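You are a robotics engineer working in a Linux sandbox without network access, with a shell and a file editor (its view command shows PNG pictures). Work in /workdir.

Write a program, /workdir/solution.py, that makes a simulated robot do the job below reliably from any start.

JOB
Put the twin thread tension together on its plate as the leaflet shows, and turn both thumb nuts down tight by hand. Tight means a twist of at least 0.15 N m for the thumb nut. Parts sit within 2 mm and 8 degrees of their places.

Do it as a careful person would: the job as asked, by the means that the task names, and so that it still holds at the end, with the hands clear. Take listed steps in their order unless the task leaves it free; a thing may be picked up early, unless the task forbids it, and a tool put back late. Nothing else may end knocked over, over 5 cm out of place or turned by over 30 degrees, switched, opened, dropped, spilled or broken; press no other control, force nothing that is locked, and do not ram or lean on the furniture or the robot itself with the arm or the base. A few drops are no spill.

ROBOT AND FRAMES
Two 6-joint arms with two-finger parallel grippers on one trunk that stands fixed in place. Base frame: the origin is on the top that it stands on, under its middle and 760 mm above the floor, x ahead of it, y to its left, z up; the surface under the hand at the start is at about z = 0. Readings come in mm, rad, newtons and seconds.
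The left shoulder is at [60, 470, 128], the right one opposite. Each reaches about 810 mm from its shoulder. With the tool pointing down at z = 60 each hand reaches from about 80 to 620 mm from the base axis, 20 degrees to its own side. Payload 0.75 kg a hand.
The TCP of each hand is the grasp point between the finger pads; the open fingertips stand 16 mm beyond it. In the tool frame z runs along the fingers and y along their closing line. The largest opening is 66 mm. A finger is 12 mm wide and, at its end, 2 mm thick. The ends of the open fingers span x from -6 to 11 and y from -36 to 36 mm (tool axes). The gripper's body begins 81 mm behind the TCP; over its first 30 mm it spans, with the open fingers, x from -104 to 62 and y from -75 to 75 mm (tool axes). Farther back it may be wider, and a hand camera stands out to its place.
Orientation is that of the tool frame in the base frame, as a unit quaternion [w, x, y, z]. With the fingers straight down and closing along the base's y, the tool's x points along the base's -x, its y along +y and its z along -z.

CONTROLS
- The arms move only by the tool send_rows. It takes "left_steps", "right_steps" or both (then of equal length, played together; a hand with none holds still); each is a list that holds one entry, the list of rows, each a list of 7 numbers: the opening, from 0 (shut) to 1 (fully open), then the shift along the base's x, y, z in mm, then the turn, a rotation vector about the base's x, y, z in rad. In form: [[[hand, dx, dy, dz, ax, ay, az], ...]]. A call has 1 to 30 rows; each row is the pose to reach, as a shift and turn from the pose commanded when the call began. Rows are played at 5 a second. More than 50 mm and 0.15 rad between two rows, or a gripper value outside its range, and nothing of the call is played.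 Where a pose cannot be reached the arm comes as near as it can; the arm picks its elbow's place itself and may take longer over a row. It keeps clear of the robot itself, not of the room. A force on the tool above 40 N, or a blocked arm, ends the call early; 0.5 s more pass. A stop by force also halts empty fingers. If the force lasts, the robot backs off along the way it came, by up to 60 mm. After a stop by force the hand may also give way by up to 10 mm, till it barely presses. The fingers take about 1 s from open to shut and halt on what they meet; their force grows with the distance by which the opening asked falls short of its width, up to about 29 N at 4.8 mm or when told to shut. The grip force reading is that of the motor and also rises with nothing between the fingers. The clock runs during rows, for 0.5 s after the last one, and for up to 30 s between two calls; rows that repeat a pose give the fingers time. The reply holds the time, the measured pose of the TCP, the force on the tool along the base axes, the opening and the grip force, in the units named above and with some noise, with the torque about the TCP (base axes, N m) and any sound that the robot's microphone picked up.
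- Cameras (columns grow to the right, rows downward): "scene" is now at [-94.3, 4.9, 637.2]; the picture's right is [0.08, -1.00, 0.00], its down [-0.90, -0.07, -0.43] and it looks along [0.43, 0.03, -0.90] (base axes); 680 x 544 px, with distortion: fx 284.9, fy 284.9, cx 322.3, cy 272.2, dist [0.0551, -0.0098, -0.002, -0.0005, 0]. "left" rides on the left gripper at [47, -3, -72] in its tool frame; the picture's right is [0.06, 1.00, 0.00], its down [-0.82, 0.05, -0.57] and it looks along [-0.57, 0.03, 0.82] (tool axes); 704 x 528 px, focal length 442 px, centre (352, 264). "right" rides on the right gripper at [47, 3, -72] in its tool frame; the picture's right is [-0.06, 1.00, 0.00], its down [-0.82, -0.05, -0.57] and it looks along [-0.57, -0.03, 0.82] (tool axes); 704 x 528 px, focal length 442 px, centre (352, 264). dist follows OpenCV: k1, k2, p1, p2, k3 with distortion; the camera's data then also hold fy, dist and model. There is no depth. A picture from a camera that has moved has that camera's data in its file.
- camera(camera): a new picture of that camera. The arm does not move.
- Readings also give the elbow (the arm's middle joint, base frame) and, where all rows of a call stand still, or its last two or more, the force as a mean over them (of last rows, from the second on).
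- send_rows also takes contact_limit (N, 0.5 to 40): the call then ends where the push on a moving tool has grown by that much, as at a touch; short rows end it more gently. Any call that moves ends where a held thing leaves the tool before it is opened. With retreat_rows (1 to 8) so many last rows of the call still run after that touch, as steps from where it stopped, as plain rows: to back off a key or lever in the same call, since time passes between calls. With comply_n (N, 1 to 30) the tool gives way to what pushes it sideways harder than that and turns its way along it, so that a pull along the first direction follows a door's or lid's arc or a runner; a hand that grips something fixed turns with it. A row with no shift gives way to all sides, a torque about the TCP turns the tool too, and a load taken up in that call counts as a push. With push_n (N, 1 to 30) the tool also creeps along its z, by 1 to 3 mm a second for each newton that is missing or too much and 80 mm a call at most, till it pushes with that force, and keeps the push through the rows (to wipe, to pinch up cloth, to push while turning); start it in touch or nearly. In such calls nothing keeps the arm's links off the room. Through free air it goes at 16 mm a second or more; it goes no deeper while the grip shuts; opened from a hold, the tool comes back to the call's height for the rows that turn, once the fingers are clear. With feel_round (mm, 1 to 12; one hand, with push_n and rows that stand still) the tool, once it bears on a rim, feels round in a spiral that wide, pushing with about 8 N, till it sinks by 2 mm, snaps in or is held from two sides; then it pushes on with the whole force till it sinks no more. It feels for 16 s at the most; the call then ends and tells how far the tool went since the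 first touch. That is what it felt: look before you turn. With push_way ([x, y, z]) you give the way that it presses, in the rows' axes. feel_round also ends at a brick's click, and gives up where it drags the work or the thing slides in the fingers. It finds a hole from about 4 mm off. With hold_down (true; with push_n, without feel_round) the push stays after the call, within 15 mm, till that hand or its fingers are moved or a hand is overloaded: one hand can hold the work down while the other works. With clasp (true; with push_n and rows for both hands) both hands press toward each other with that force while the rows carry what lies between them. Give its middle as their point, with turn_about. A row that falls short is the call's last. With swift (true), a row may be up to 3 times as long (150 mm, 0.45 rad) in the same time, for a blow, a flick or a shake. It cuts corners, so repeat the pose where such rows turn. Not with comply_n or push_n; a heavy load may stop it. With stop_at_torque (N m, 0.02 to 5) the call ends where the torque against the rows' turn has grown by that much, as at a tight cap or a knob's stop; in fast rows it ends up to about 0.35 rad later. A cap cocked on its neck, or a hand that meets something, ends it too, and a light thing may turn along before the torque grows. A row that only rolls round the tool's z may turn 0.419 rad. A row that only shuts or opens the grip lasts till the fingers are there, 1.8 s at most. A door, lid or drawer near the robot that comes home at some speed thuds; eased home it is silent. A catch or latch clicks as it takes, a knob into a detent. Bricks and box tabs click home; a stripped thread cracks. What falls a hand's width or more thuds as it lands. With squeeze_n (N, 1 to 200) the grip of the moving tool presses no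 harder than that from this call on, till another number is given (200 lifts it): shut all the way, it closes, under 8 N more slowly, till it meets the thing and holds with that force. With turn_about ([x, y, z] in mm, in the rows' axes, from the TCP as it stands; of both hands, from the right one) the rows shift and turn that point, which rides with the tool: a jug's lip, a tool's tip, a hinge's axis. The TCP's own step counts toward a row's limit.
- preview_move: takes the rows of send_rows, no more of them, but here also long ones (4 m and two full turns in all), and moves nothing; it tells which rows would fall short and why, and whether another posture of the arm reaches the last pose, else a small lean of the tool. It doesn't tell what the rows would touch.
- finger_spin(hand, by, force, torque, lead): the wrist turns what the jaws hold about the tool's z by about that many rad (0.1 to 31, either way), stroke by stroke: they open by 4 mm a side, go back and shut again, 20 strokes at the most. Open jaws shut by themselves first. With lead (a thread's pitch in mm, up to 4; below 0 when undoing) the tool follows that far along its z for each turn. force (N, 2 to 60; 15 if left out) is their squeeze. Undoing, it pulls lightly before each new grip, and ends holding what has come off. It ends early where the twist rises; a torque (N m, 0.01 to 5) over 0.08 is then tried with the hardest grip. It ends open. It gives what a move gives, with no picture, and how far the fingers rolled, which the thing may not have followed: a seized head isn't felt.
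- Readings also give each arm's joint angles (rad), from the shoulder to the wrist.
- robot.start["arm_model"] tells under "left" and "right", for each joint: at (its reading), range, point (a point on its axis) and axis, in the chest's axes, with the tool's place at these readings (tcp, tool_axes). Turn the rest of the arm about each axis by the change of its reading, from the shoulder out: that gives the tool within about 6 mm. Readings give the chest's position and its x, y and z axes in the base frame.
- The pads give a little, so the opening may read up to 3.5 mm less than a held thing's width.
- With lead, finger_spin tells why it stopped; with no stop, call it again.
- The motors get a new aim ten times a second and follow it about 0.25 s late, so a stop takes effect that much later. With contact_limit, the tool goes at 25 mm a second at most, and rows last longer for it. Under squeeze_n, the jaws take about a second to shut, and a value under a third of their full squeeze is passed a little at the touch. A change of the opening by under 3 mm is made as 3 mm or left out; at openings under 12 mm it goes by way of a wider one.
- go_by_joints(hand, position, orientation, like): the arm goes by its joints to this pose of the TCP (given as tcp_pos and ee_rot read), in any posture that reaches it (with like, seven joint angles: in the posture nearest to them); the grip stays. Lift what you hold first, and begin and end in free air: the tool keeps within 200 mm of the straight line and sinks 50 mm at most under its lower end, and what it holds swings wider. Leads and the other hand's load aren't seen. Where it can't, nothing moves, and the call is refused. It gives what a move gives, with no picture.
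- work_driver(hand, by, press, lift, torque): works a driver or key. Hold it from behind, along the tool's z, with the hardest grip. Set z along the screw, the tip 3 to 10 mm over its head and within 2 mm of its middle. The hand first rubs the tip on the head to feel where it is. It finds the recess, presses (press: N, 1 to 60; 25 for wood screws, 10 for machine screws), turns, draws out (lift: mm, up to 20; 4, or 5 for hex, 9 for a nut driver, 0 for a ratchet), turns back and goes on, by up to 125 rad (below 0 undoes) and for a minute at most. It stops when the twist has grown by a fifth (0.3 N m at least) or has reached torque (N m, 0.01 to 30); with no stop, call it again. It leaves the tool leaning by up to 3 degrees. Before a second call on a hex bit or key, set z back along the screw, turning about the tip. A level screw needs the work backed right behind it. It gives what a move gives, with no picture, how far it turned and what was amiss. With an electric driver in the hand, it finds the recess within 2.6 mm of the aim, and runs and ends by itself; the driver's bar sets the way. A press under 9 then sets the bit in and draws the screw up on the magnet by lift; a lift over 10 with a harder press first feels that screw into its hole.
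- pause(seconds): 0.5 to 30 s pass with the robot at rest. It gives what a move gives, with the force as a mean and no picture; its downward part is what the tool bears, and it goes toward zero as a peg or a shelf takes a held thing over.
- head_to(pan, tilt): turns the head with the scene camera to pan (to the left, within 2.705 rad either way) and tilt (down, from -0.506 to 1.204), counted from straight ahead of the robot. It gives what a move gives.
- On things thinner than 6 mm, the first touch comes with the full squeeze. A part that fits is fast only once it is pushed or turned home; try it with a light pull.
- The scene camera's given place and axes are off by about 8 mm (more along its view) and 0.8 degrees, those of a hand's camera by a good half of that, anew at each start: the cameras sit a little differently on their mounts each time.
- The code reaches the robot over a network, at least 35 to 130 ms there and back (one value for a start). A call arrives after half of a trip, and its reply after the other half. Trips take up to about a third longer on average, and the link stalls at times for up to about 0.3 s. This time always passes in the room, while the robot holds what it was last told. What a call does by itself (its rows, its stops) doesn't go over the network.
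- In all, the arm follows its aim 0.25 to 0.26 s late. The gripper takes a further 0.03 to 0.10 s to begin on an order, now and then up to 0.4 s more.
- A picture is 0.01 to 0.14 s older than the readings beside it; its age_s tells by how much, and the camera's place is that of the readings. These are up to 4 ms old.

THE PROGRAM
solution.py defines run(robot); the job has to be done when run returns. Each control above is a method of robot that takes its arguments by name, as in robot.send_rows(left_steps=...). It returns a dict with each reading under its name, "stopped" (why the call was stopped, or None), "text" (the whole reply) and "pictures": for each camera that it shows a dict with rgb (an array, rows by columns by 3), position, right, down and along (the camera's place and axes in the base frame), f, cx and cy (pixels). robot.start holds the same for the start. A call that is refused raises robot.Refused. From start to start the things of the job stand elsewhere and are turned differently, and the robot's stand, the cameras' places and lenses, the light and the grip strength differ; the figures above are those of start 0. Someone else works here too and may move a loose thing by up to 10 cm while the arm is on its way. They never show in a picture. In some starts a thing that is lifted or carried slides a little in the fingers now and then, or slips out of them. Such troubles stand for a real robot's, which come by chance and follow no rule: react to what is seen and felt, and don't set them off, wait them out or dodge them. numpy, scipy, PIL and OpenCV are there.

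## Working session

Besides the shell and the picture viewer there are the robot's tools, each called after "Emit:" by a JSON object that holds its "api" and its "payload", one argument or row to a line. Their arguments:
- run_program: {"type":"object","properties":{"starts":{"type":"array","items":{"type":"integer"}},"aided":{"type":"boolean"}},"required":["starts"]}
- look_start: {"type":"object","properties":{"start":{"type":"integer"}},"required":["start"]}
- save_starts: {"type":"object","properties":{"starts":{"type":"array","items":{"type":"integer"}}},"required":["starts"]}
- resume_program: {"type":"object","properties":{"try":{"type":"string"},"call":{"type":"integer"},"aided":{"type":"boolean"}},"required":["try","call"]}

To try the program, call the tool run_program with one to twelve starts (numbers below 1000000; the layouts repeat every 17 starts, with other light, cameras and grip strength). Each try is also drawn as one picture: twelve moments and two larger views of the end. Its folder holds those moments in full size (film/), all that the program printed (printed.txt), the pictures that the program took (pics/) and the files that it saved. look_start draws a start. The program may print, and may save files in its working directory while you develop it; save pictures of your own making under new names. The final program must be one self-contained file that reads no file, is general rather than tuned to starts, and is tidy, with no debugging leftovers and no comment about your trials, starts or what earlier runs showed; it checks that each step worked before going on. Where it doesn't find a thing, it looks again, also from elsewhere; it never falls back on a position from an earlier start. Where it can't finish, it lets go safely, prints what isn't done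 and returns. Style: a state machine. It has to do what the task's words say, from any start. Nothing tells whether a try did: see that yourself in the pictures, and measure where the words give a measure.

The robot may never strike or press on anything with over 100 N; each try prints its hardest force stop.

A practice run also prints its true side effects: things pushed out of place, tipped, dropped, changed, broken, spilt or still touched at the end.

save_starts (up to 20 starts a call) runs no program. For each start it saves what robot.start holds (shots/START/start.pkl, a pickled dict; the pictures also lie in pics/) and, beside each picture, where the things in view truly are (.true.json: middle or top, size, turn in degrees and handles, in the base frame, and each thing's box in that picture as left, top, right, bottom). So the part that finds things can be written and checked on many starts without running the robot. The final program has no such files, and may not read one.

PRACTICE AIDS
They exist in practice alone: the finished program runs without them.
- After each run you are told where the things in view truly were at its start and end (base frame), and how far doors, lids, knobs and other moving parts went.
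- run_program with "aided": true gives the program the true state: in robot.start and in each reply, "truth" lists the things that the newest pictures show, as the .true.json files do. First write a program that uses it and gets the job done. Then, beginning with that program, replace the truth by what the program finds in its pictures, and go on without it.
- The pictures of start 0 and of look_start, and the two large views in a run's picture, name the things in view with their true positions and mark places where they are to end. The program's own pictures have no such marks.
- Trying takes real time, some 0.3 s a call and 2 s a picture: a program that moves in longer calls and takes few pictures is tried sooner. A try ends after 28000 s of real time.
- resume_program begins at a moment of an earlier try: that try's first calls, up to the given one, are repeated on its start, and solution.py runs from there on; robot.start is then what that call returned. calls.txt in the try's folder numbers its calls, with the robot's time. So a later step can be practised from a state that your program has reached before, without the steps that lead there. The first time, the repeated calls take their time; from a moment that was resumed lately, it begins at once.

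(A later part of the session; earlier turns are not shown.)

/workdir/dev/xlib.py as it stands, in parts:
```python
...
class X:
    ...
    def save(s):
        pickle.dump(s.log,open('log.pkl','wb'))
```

Emit:
{"api": "run_program", "payload": {
  "starts": [0],
  "aided": true
}}

```text
start 0: the program ran to its end; ended at 29 s after 34 calls; force stops 0; side effects: none; picture: runs/003_start0/film.png
truly, at the start (base frame, mm): felt pad middle [163.0, 237.0, 24.0], turned -92.0 degrees; tension disc middle [165.0, 307.0, 24.0], turned -92.0 degrees; tension disc middle [233.0, 235.0, 24.0], turned -92.0 degrees; tension spring middle [235.0, 305.0, 33.0], turned -92.0 degrees; felt pad middle [263.0, -183.0, 24.0], turned -76.0 degrees; tension disc middle [178.0, -133.0, 24.0], turned -76.0 degrees; tension disc middle [246.0, -115.0, 24.0], turned -76.0 degrees; tension spring middle [195.0, -200.0, 33.0], turned -76.0 degrees; thumb nut middle [133.0, 111.0, 8.0], turned 0.0 degrees; thumb nut middle [153.0, -292.0, 8.0], turned 61.0 degrees; leaflet middle [457.0, 20.0, 133.0], turned -99.0 degrees; peg board middle [220.0, -158.0, 14.0], turned -76.0 degrees; peg board middle [199.0, 271.0, 14.0], turned -92.0 degrees
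truly, at the end (base frame, mm): felt pad middle [163.0, 237.0, 24.0], turned -92.0 degrees; tension disc middle [165.0, 307.0, 24.0], turned -92.0 degrees; tension disc middle [233.0, 235.0, 24.0], turned -92.0 degrees; tension spring middle [235.0, 305.0, 33.0], turned -92.0 degrees; felt pad middle [263.0, -183.0, 24.0], turned -76.0 degrees; tension disc middle [178.0, -133.0, 24.0], turned -76.0 degrees; tension disc middle [246.0, -115.0, 24.0], turned -76.0 degrees; tension spring middle [195.0, -200.0, 33.0], turned -76.0 degrees; thumb nut middle [133.0, 111.0, 8.0], turned 0.0 degrees; thumb nut middle [153.0, -292.0, 8.0], turned 61.0 degrees; peg board middle [220.0, -158.0, 14.0], turned -76.0 degrees; peg board middle [199.0, 271.0, 14.0], turned -92.0 degrees; large red heel lift middle [187.0, -630.0, 23.0], turned -90.0 degrees; leaflet middle [457.0, 20.0, 133.0], turned -99.0 degrees; leaflet middle [399.0, -640.0, 133.0], turned -90.0 degrees
11] None [3.3, 5.2, 2.8] t 23.8
right goto [ 153 -292   50] err [ 0.9 -1.4  5.1] [ 0.92 -0.46  0.  ] None [1.3, -0.4, 6.0] t 25.0
right goto [ 153 -292   50] err [ 0.5 -1.8 -3.1] [-0.34  0.11  0.  ] None [-0.1, -2.8, 3.6] t 25.9
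right goto [ 153 -292  150] err [ -1.    1.3 -10.6] [-1.72  0.57  0.  ] None [2.5, -0.1, -7.4] t 27.5
right goto [ 153 -292  150] err [-0.8  0.5  0.7] [ 0.23 -0.11  0.  ] None [-0.2, 1.7, -7.2] t 28.4
[{'name': 'felt pad', 'centre': [163.0, 237.0, 24.0], 'size': [34.0, 34.0, 4.0], 'yaw': -92.0, 'tilt': 0, 'foot_top_z': [22.0, 26.0]}, {'name': 'tension disc', 'centre': [165.0, 307.0, 24.0], 'size': [30.0, 30.0, 4.0], 'yaw': -92.0, 'tilt': 0, 'foot_top_z': [22.0, 26.0]}, {'name': 'tension disc', 'centre': [233.0, 235.0, 24.0], 'size': [30.0, 30.0, 4.0], 'yaw': -92.0, 'tilt': 0, 'foot_top_z': [22.0, 26.0]}, {'name': 'tension spring', 'centre': [235.0, 305.0, 33.0], 'size': [24.0, 24.0, 22.0], 'yaw': -92.0, 'tilt': 0, 'foot_top_z': [22.0, 44.0]}, {'name': 'felt pad', 'centre': [263.0, -183.0, 24.0], 'size': [34.0, 34.0, 4.0], 'yaw': -76.0, 'tilt': 0, 'foot_top_z': [22.0, 26.0]}, {'name': 'tension disc', 'centre': [178.0, -133.0, 24.0], 'size': [30.0, 30.0, 4.0], 'yaw': -76.0, 'tilt': 0, 'foot_top_z': [22.0, 26.0]}, {'name': 'tension disc', 'centre': [246.0, -115.0, 24.0], 'size': [30.0, 30.0, 4.0], 'yaw': -76.0, 'tilt': 0, 'foot_top_z': [22.0, 26.0]}, {'name': 'tension spring', 'centre': [195.0, -200.0, 33.0], 'size': [24.0, 24.0, 22.0], 'yaw': -76.0, 'tilt': 0, 'foot_top_z': [22.0, 44.0]}, {'name': 'thumb nut', 'centre': [133.0, 111.0, 8.0], 'size': [29.0, 29.0, 15.0], 'yaw': 0.0, 'tilt': 0, 'foot_top_z': [0.0, 15.0]}, {'name': 'thumb nut', 'centre': [153.0, -292.0, 8.0], 'size': [29.0, 29.0, 15.0], 'yaw': 61.0, 'tilt': 0, 'foot_top_z': [0.0, 15.0]}, {'name': 'peg board', 'centre': [220.0, -158.0, 14.0], 'size': [124.0, 124.0, 28.0], 'yaw': -76.0, 'tilt': 0, 'foot_top_z': [0.0, 28.0]}, {'name': 'peg board', 'centre': [199.0, 271.0, 14.0], 'size': [124.0, 124.0, 28.0], 'yaw':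 -92.0, 'tilt': 0, 'foot_top_z': [0.0, 28.0]}, {'name': 'large red heel lift', 'centre': [187.0, -630.0, 23.0], 'size': [52.0, 54.0, 6.0], 'yaw': -90.0, 'tilt': 0, 'foot_top_z': [20.0, 26.0]}, {'name': 'leaflet', 'centre': [457.0, 20.0, 133.0], 'size': [420.0, 193.0, 265.0], 'yaw': -99.0, 'tilt': 0, 'foot_top_z': [0.0, 265.0]}, {'name': 'leaflet', 'centre': [399.0, -640.0, 133.0], 'size': [420.0, 193.0, 265.0], 'yaw': -90.0, 'tilt': 0, 'foot_top_z': [0.0, 265.0]}]
```

```bash
cd /workdir; ls -R runs/003_start0 | head -60; cut -c1-400 runs/003_start0/printed.txt; cat runs/003_start0/calls.txt | cut -c1-200 | head
```

```text
runs/003_start0:
calls.txt
film
film.png
log.pkl
pics
printed.txt
solution.py

runs/003_start0/film:
00_0s.png
01_6s.png
02_6s.png
03_13s.png
04_13s.png
05_18s.png
06_18s.png
07_24s.png
08_24s.png
09_28s.png
10_28s.png
11_29s.png

runs/003_start0/pics:
000_left.json
000_left.png
000_right.json
000_right.png
000_scene.json
000_scene.png
003_right.json
003_right.png
005_right.json
005_right.png
008_right.json
008_right.png
011_right.json
011_right.png
014_right.json
014_right.png
018_right.json
018_right.png
021_right.json
021_right.png
025_right.json
025_right.png
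028_right.json
028_right.png
032_right.json
032_right.png
035_right.json
035_right.png
038_scene.json
038_scene.png
dict_keys(['stopped', 'text', 'clock', 'left_tcp_pos', 'left_ee_rot', 'left_wrist_force', 'left_wrist_torque', 'left_gripper_width', 'left_grip_force', 'left_joint angles', 'left_elbow', 'right_tcp_pos', 'right_ee_rot', 'right_wrist_force', 'right_wrist_torque', 'right_gripper_width', 'right_grip_force', 'right_joint angles', 'right_elbow', 'chest position', 'chest axes', 'head pan, tilt', 'truth'
[{'name': 'felt pad', 'centre': [163.0, 237.0, 24.0], 'size': [34.0, 34.0, 4.0], 'yaw': -92.0, 'tilt': 0, 'foot_top_z': [22.0, 26.0]}, {'name': 'tension disc', 'centre': [165.0, 307.0, 24.0], 'size': [30.0, 30.0, 4.0], 'yaw': -92.0, 'tilt': 0, 'foot_top_z': [22.0, 26.0]}, {'name': 'tension disc', 'centre': [233.0, 235.0, 24.0], 'size': [30.0, 30.0, 4.0], 'yaw': -92.0, 'tilt': 0, 'foot_top_z': [22.
left goto [200 330 220] err [ 0.5 -0.8  2.8] [ 0.23  0.34 -0.11] None [5.1, -6.0, 4.8] t 1.8
clock: 1.8
left_tcp_pos: [200.5, 329.2, 222.8]
left_ee_rot: [-0.003, 0.001, 1.0, 0.002]
left_wrist_force: [5.1, -6.0, 4.8]
left_wrist_torque: [0.12, 0.19, 0.05]
left_gripper_width: 65.9
left_grip_force: 0.0
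left_joint angles: [0.785, -0.527, 0.0, 2.08, 0.0, 1.595, 0.782]
left_elbow: [-10.0, 540.9, 417.0]
right_tcp_pos: [349.7, -57.4, 248.0]
right_ee_rot: [-0.004, -0.001, 1.0, -0.005]
right_wrist_force: [-0.9, -2.4, -0.2]
right_wrist_torque: [0.03, 0.07, 0.03]
right_gripper_width: 65.9
right_grip_force: 0.1
right_joint angles: [0.958, 0.665, 0.0, 0.492, 0.0, 1.997, 0.956]
right_elbow: [192.9, -280.0, 327.0]
left joints allow a turn about the tool's z of: [3.84, -2.269]
chest position: [-0.2, -0.1, 128.1]
chest axes: [[1.0, 0.0, 0.0], [0.0, 1.0, 0.0], [0.0, 0.0, 1.0]]
head pan, tilt: [0.075, 1.124]
dict_keys(['stopped', 'text', 'clock', 'left_tcp_pos', 'left_ee_rot', 'left_wrist_force', 'left_wrist_torque', 'left_gripper_width', 'left_grip_force', 'left_joint angles', 'left_elbow', 'right_tcp_pos', 'right_ee_rot', 'right_wrist_force', 'right_wrist_torque', 'right_gripper_width', 'right_grip_force', 'right_joint angles', 'right_elbow', "left joints allow a turn about the tool's z of", 'chest 
right goto [330  20 230] err [-2.1 -1.7 -0.8] [-0.31  0.52  0.75] None [0.7, 1.1, 2.3] t 3.5
taken dict_keys(['stopped', 'text', 'taken', 'truth', 'pic', 'cam', 'tag', 'clock', 'left_tcp_pos', 'left_ee_rot', 'left_wrist_force', 'left_wrist_torque', 'left_gripper_width', 'left_grip_force', 'left_joint angles', 'left_elbow', 'right_tcp_pos', 'right_ee_rot', 'right_wrist_force', 'right_wrist_torque', 'right_gripper_width', 'right_grip_force', 'right_joint angles', 'right_elbow', "right joint
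right goto [350 -40 200] err [  0.4   3.4 -11.1] [-1.08  0.05  0.08] None [7.1, 15.9, 3.6] t 4.8
right goto [350  40 200] err [ 0.2 -5.4 14.1] [ 1.5  -1.01 -0.33] None [-7.4, -19.6, -8.0] t 6.3
right goto [200  25 180] err [  1.9   3.1 -15. ] [-1.95 -0.11 -0.57] None [5.7, 22.9, 5.4] t 8.2
right goto [200  25 180] err [-1.   1.2 -1.1] [-0.11  0.23 -0.34] None [5.1, 16.8, 2.7] t 9.1
right goto [215  25 130] err [-1.9 -1.4  4.4] [0.34 0.11 0.23] None [4.9, 17.3, 1.9] t 10.3
right goto [215  25 130] err [-0.6 -1.6  3.2] [0.46 0.11 0.23] None [-1.8, -3.8, -2.8] t 11.1
right goto [260  25 150] err [ 2.1  1.7 11.8] [ 1.1  -1.13 -0.92] None [-5.2, -9.4, -1.0] t 12.7
right goto [260  25 150] err [-0.8  0.  -7.1] [-0.65  0.74  0.25] None [4.7, 8.1, 3.8] t 13.5
right goto [ 200 -158  130] err [1.7 0.9 1.8] [-0.46  0.92  0.57] None [5.6, 8.7, -0.1] t 15.8
right goto [ 200 -158  130] err [-0.2 -1.3  0.2] [-0.11 -0.46 -0.23] None [5.4, 10.6, 1.0] t 16.6
right goto [ 178 -133   75] err [-0.8 -2.6 11.5] [ 1.83 -1.15  0.11] None [1.3, 0.1, 4.4] t 18.1
right goto [ 178 -133   75] err [-2.4 -2.3 -4.1] [-0.46  0.46  0.23] None [-3.3, -9.5, -1.6] t 19.0
right goto [ 195 -200   90] err [ 1.1  5.7 -4.7] [-0.8   0.69 -0.23] None [4.2, 10.0, -1.4] t 20.4
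right goto [ 195 -200   90] err [-0.5 -1.7  0. ] [-0.23  0.11  0.  ] None [4.3, 10.0, 0.7] t 21.2
right goto [ 153 -292   90] err [0.4 2.3 5.4] [ 0.69 -0.46 -0.11] None [2.9, 8.6, -0.5] t 22.8
right goto [ 153 -292   90] err [ 0.1 -3.1  1.3] [ 0.23  0.   -0.11] None [3.3, 5.2, 2.8] t 23.8
right goto [ 153 -292   50] err [ 0.9 -1.4  5.1] [ 0.92 -0.46  0.  ] None [1.3, -0.4, 6.0] t 25.0
right goto [ 153 -292   50] err [ 0.5 -1.8 -3.1] [-0.34  0.11  0.  ] None [-0.1, -2.8, 3.6] t 25.9
right goto [ 153 -292  150] err [ -1.    1.3 -10.6] [-1.72  0.57  0.  ] None [2.5, -0.1, -7.4] t 27.5
right goto [ 153 -292  150] err [-0.8  0.5  0.7] [ 0.23 -0.11  0.  ] None [-0.2, 1.7, -7.2] t 28.4
[{'name': 'felt pad', 'centre': [163.0, 237.0, 24.0], 'size': [34.0, 34.0, 4.0], 'yaw': -92.0, 'tilt': 0, 'foot_top_z': [22.0, 26.0]}, {'name': 'tension disc', 'centre': [165.0, 307.0, 24.0], 'size': [30.0, 30.0, 4.0], 'yaw': -92.0, 'tilt': 0, 'foot_top_z': [22.0, 26.0]}, {'name': 'tension disc', 'centre': [233.0, 235.0, 24.0], 'size': [30.0, 30.0, 4.0], 'yaw': -92.0, 'tilt': 0, 'foot_top_z': [22.
1 1.8 s send_rows
2 3.5 s send_rows
3 3.6 s camera
4 4.8 s send_rows
5 5.0 s camera
6 6.3 s send_rows
7 6.4 s camera
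8 8.2 s send_rows
9 9.1 s send_rows
10 9.2 s camera
```

View /workdir/runs/003_start0/film.png

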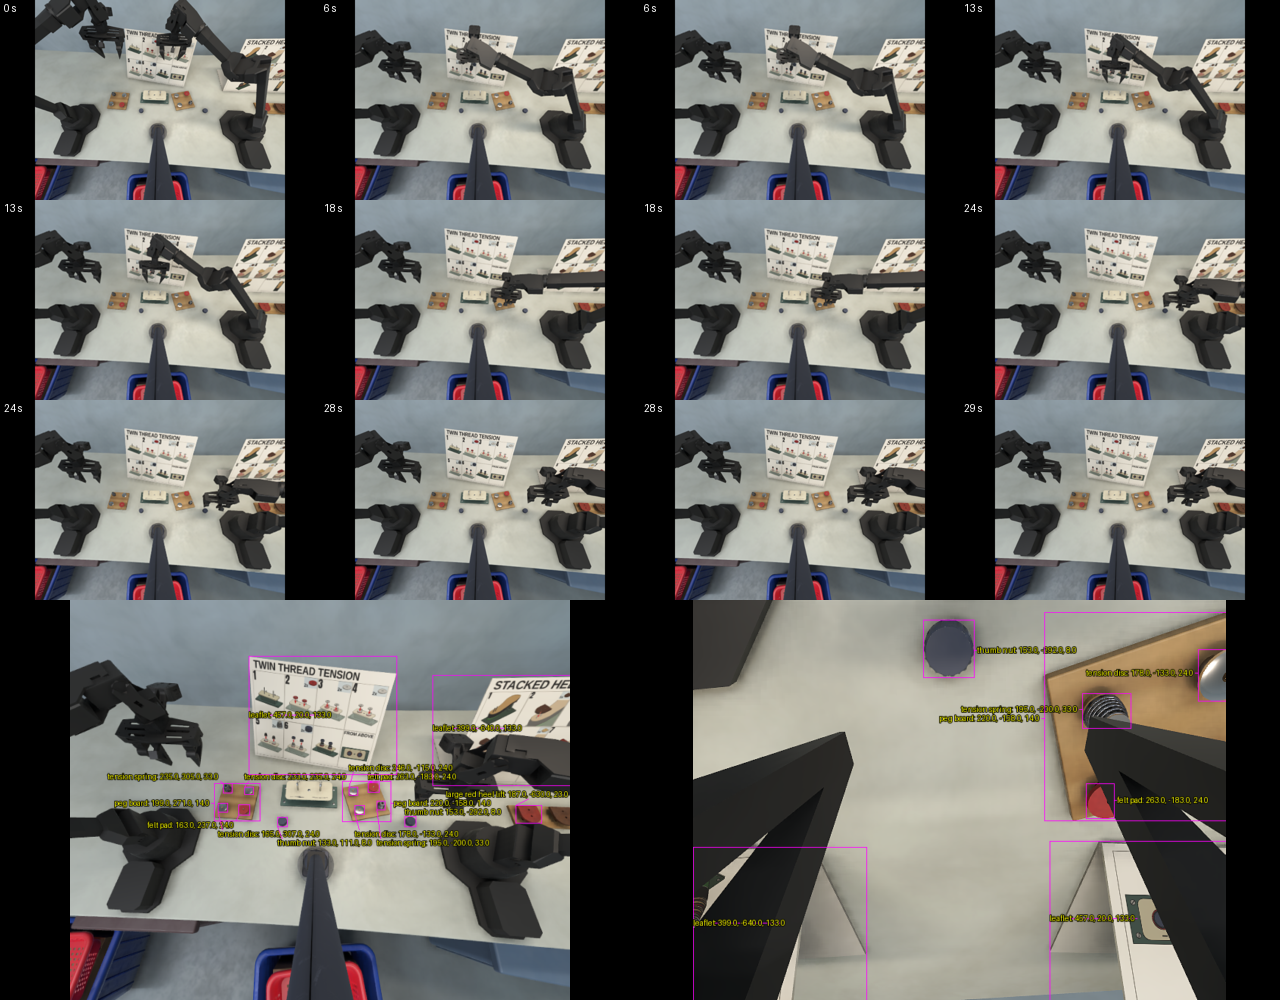

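```bash
cd /workdir; cat > dev/mont.py <<'EOF'
import sys
from PIL import Image, ImageDraw
def mont(files,out,cols=2,rot=True,scale=1.0,crop=None):
    ims=[]
    for f in files:
        im=Image.open(f).convert('RGB')
        if crop: im=im.crop(crop)
        if rot and 'scene' not in f: im=im.rotate(180)
        if scale!=1: im=im.resize((int(im.width*scale),int(im.height*scale)),Image.LANCZOS)
        ImageDraw.Draw(im).text((4,4),f.split('/')[-1],fill=(255,255,0))
        ims.append(im)
    w=max(i.width for i in ims);h=max(i.height for i in ims)
    W=Image.new('RGB',(w*cols,h*((len(ims)+cols-1)//cols)))
    for k,im in enumerate(ims): W.paste(im,((k%cols)*w,(k//cols)*h))
    W.save(out)
if __name__=='__main__':
    import argparse
    a=argparse.ArgumentParser(); a.add_argument('files',nargs='+'); a.add_argument('-o',default='/tmp/a.png'); a.add_argument('-c',type=int,default=2); a.add_argument('-s',type=float,default=1); a.add_argument('--crop'); a.add_argument('--rot',action='store_true')
    a=a.parse_args()
    mont(a.files,a.o,a.c,a.rot,a.s,tuple(map(int,a.crop.split(','))) if a.crop else None)
EOF
cd runs/003_start0/pics; python3 /workdir/dev/mont.py --rot 003_right.png 005_right.png 008_right.png 011_right.png -o /tmp/a.png;  python3 /workdir/dev/mont.py 014_right.png 018_right.png 021_right.png 025_right.png 028_right.png 035_right.png -o /tmp/b.png
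```

```text
(no output)
```

View /tmp/a.png

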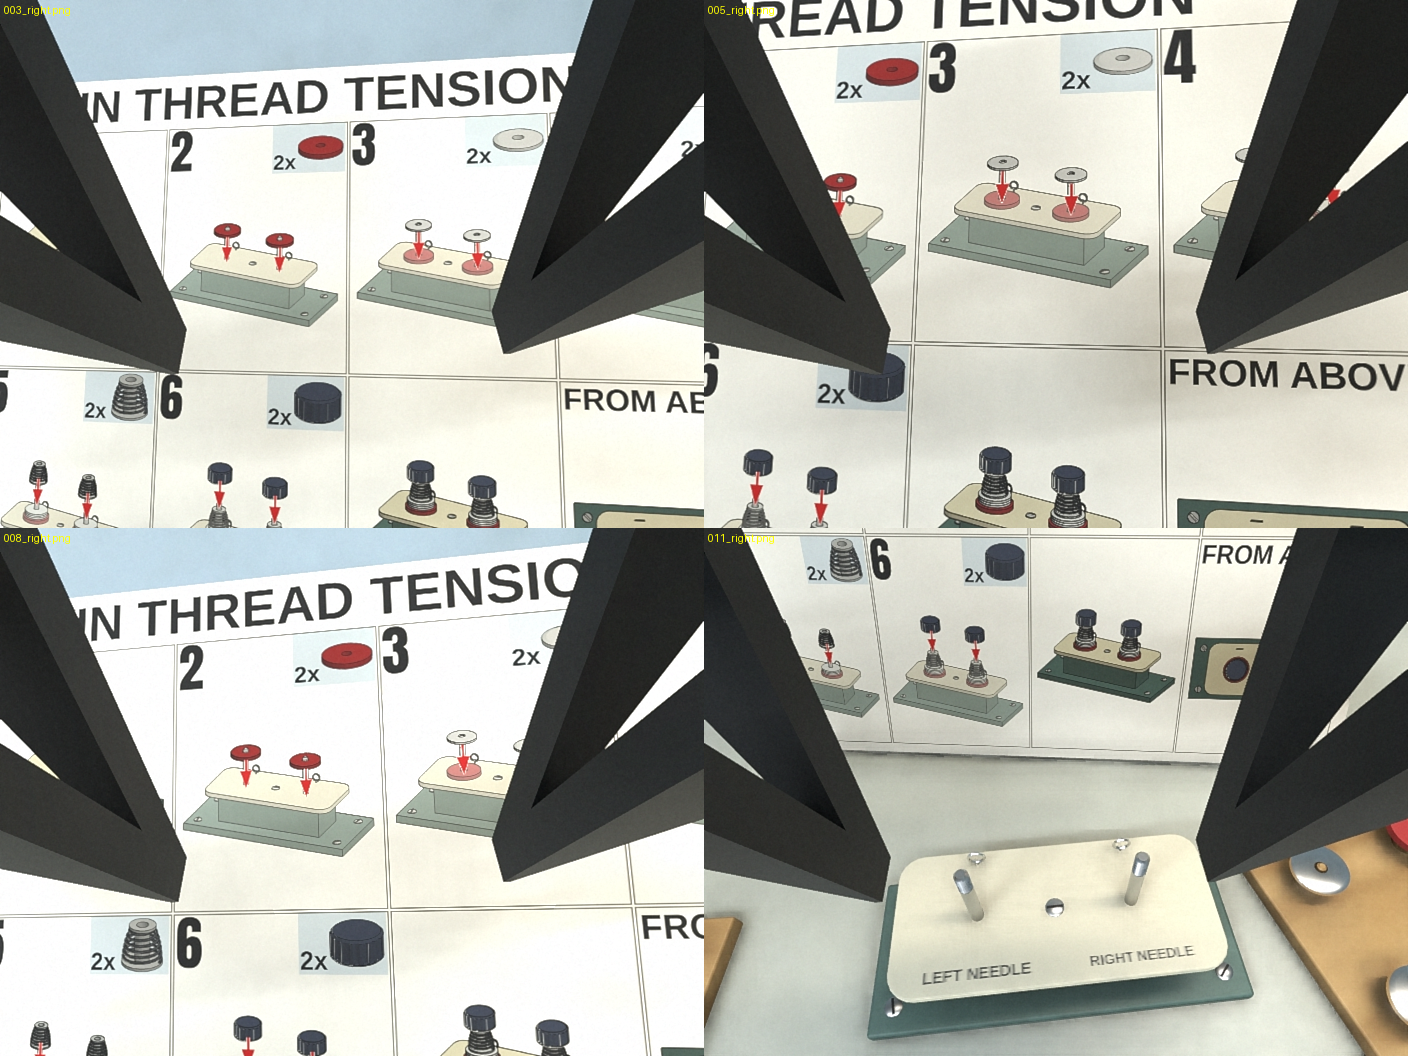

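View /tmp/b.png

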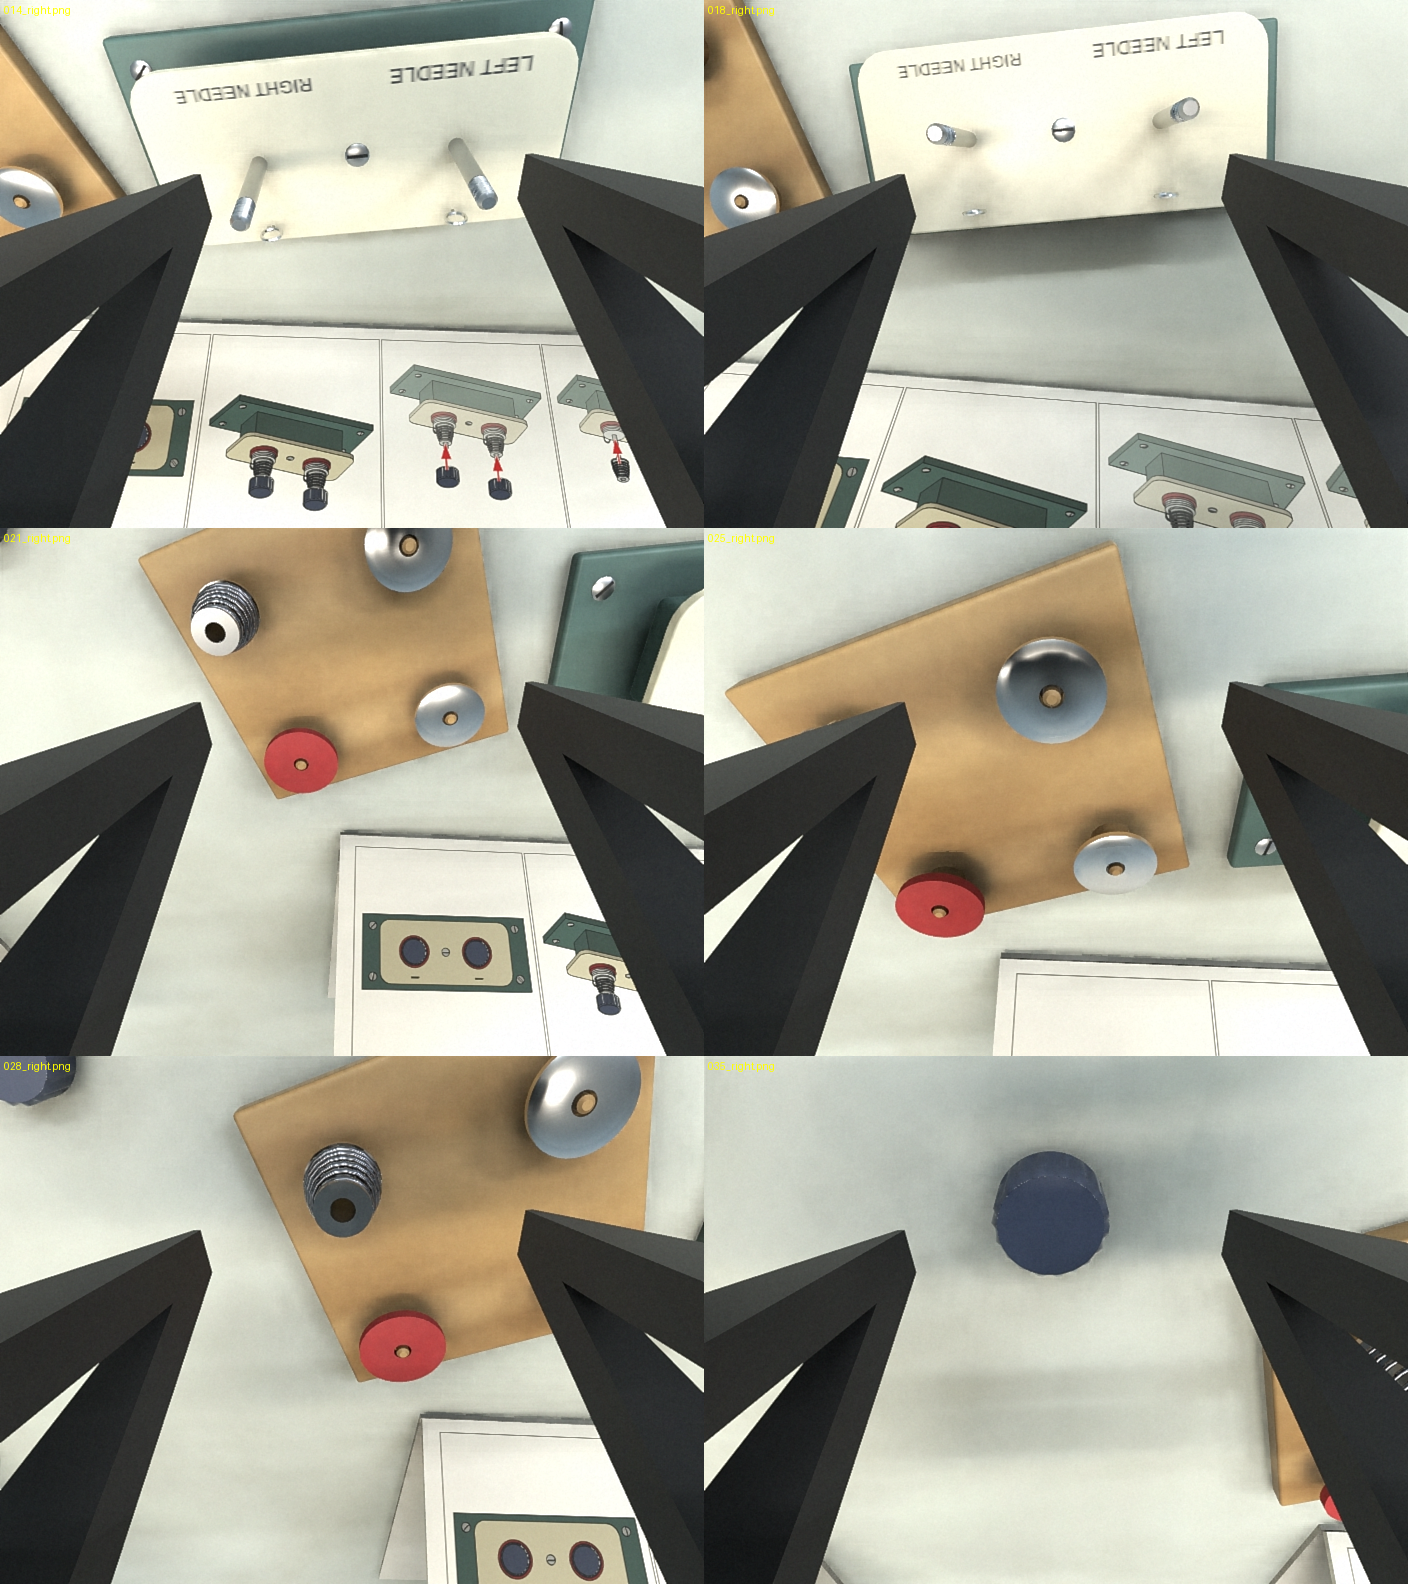

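```bash
cd /workdir; cat > dev/xlib.py <<'EOF'
import numpy as np, pickle, math, time
from scipy.spatial.transform import Rotation as Rot
import cv2
DOWN = np.diag([-1.,1,-1])
def quat2R(q): return Rot.from_quat([q[1],q[2],q[3],q[0]]).as_matrix()
def Rz(a): return Rot.from_rotvec([0,0,a]).as_matrix()
def Ry(a): return Rot.from_rotvec([0,a,0]).as_matrix()
def Rx(a): return Rot.from_rotvec([a,0,0]).as_matrix()
class X:
    def __init__(s, robot):
        s.r=robot; s.last=robot.start; s.log=[]; s.moves=[]; s.open={'left':1.0,'right':1.0}
        s.cmd={h:s.pose(h) for h in ('left','right')}
        s.model=robot.start.get('arm_model')
    def pose(s,h): return np.array(s.last[h+'_tcp_pos']), quat2R(s.last[h+'_ee_rot'])
    def rows(s,h,rows,tag='',**k):
        s.last=s.r.send_rows(**{h+'_steps':[[list(map(float,r)) for r in rows]]},**k)
        p,R=s.cmd[h]; s.cmd[h]=(p+np.array(rows[-1][1:4]),Rot.from_rotvec(rows[-1][4:]).as_matrix()@R)
        d={k:v for k,v in s.last.items() if k not in('pictures','truth')}; d['cmd']=s.cmd[h]; d['hand']=h; d['tag']=tag
        s.moves.append(d)
        if s.last['stopped']: print('STOP',s.last['stopped'])
        return s.last
    def shift(s,h,d,w=(0,0,0),op=None,step=30,hold=0,**k):
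        if op is not None: s.open[h]=op
        d=np.array(d,float); w=np.array(w,float)
        n=int(max(1,math.ceil(np.linalg.norm(d)/step),math.ceil(np.linalg.norm(w)/0.12)))
        rows=[[s.open[h],*(d*(i+1)/n),*(w*(i+1)/n)] for i in range(n)]
        rows+= [rows[-1]]*hold
        return s.rows(h,rows,**k)
    def goto(s,h,p,R=None,op=None,**k):
        p0,R0=s.cmd[h]
        w=Rot.from_matrix(R@R0.T).as_rotvec() if R is not None else np.zeros(3)
        s.shift(h,np.array(p)-p0,w,op,**k)
    def snap(s,c,tag=''):
        r=s.r.camera(camera=c)
        d={k:v for k,v in s.last.items() if k not in('pictures','truth')}
        d['pic']=dict(r['pictures'][c]); d['cam']=c; d['tag']=tag; d['cmd']=s.cmd.get(c)
        s.log.append(d)
        return d
    def save(s):
        pickle.dump(dict(pics=s.log,moves=s.moves,model=s.model),open('log.pkl','wb'))
EOF
cat > dev/e2.py <<'EOF'
def run(robot):
    x=X(robot)
    rng=np.random.default_rng(0)
    c=np.array([237,27,0.])
    x.goto('left',[200,330,220],DOWN)
    for h,sg in (('right',-1),('left',1)):
        x.goto(h,c+[0,sg*35,200],DOWN,hold=2)
        for yaw,pitch,off in [(0,0,(-30,0,190)),(0,0,(-10,0,150)),(0,0.4,(20,0,160)),(0,0,(0,sg*35,130)),(0,0,(0,sg*35,115)),(0.4,0,(0,sg*35,115)),(0.8,0,(0,sg*35,115)),(0.8,0,(-20,sg*35,170)),(1.3,0,(0,sg*35,170)),(1.3,0.3,(0,0,170)),(1.3,0,(0,sg*35,115)),(0.5,-0.35,(-70,sg*35,130)),(-0.4,0,(-10,0,150))]:
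            x.goto(h,c+off,Rz(-sg*yaw)@Ry(pitch)@DOWN,hold=2); x.snap(h,'plate')
        x.goto(h,c+[0,sg*35,140],Rz(-sg*0.5)@DOWN,hold=2)
        for ax in range(3):
            for s in (1,-1,-1,1):
                for k in range(6):
                    d=np.zeros(3); d[ax]=s*(2.0 if ax==2 else 1.5)
                    x.shift(h,d,hold=1,tag='small')
                    if h=='right' and k%2==1: x.snap(h,'small')
        x.goto(h,[120,sg*250,200],DOWN,hold=2)
        x.goto(h,[60,sg*180,80],Rz(-sg*1.2)@DOWN,hold=2)
        for op in (1,0.75,0.5,0.3,0.0):
            x.shift(h,(0,0,0),op=op,hold=5); x.snap(h,'fingers')
        x.goto(h,[120,sg*250,200],DOWN,op=1)
        x.goto(h,[200,sg*300,220],DOWN,op=1)
    x.save()
EOF
cat dev/xlib.py dev/e2.py > solution.py
```

```text
(no output)
```

Emit:
{"api": "run_program", "payload": {
  "starts": [0]
}}

```text
start 0: the program ran to its end; ended at 261 s after 265 calls; force stops 0; side effects: none; picture: runs/004_start0/film.png
truly, at the start (base frame, mm): felt pad middle [163.0, 237.0, 24.0], turned -92.0 degrees; tension disc middle [165.0, 307.0, 24.0], turned -92.0 degrees; tension disc middle [233.0, 235.0, 24.0], turned -92.0 degrees; tension spring middle [235.0, 305.0, 33.0], turned -92.0 degrees; felt pad middle [263.0, -183.0, 24.0], turned -76.0 degrees; tension disc middle [178.0, -133.0, 24.0], turned -76.0 degrees; tension disc middle [246.0, -115.0, 24.0], turned -76.0 degrees; tension spring middle [195.0, -200.0, 33.0], turned -76.0 degrees; thumb nut middle [133.0, 111.0, 8.0], turned 0.0 degrees; thumb nut middle [153.0, -292.0, 8.0], turned 61.0 degrees; leaflet middle [457.0, 20.0, 133.0], turned -99.0 degrees; peg board middle [220.0, -158.0, 14.0], turned -76.0 degrees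; peg board middle [199.0, 271.0, 14.0], turned -92.0 degrees
truly, at the end (base frame, mm): felt pad middle [163.0, 237.0, 24.0], turned -92.0 degrees; tension disc middle [165.0, 307.0, 24.0], turned -92.0 degrees; tension disc middle [233.0, 235.0, 24.0], turned -92.0 degrees; tension spring middle [235.0, 305.0, 33.0], turned -92.0 degrees; felt pad middle [263.0, -183.0, 24.0], turned -76.0 degrees; tension disc middle [178.0, -133.0, 24.0], turned -76.0 degrees; tension disc middle [246.0, -115.0, 24.0], turned -76.0 degrees; tension spring middle [195.0, -200.0, 33.0], turned -76.0 degrees; thumb nut middle [133.0, 111.0, 8.0], turned 0.0 degrees; thumb nut middle [153.0, -292.0, 8.0], turned 61.0 degrees; peg board middle [199.0, 271.0, 14.0], turned -92.0 degrees; peg board middle [220.0, -158.0, 14.0], turned -76.0 degrees; large red heel lift middle [187.0, -630.0, 23.0], turned -90.0 degrees; leaflet middle [457.0, 20.0, 133.0], turned -99.0 degrees; leaflet middle [399.0, -640.0, 133.0], turned -90.0 degrees
```

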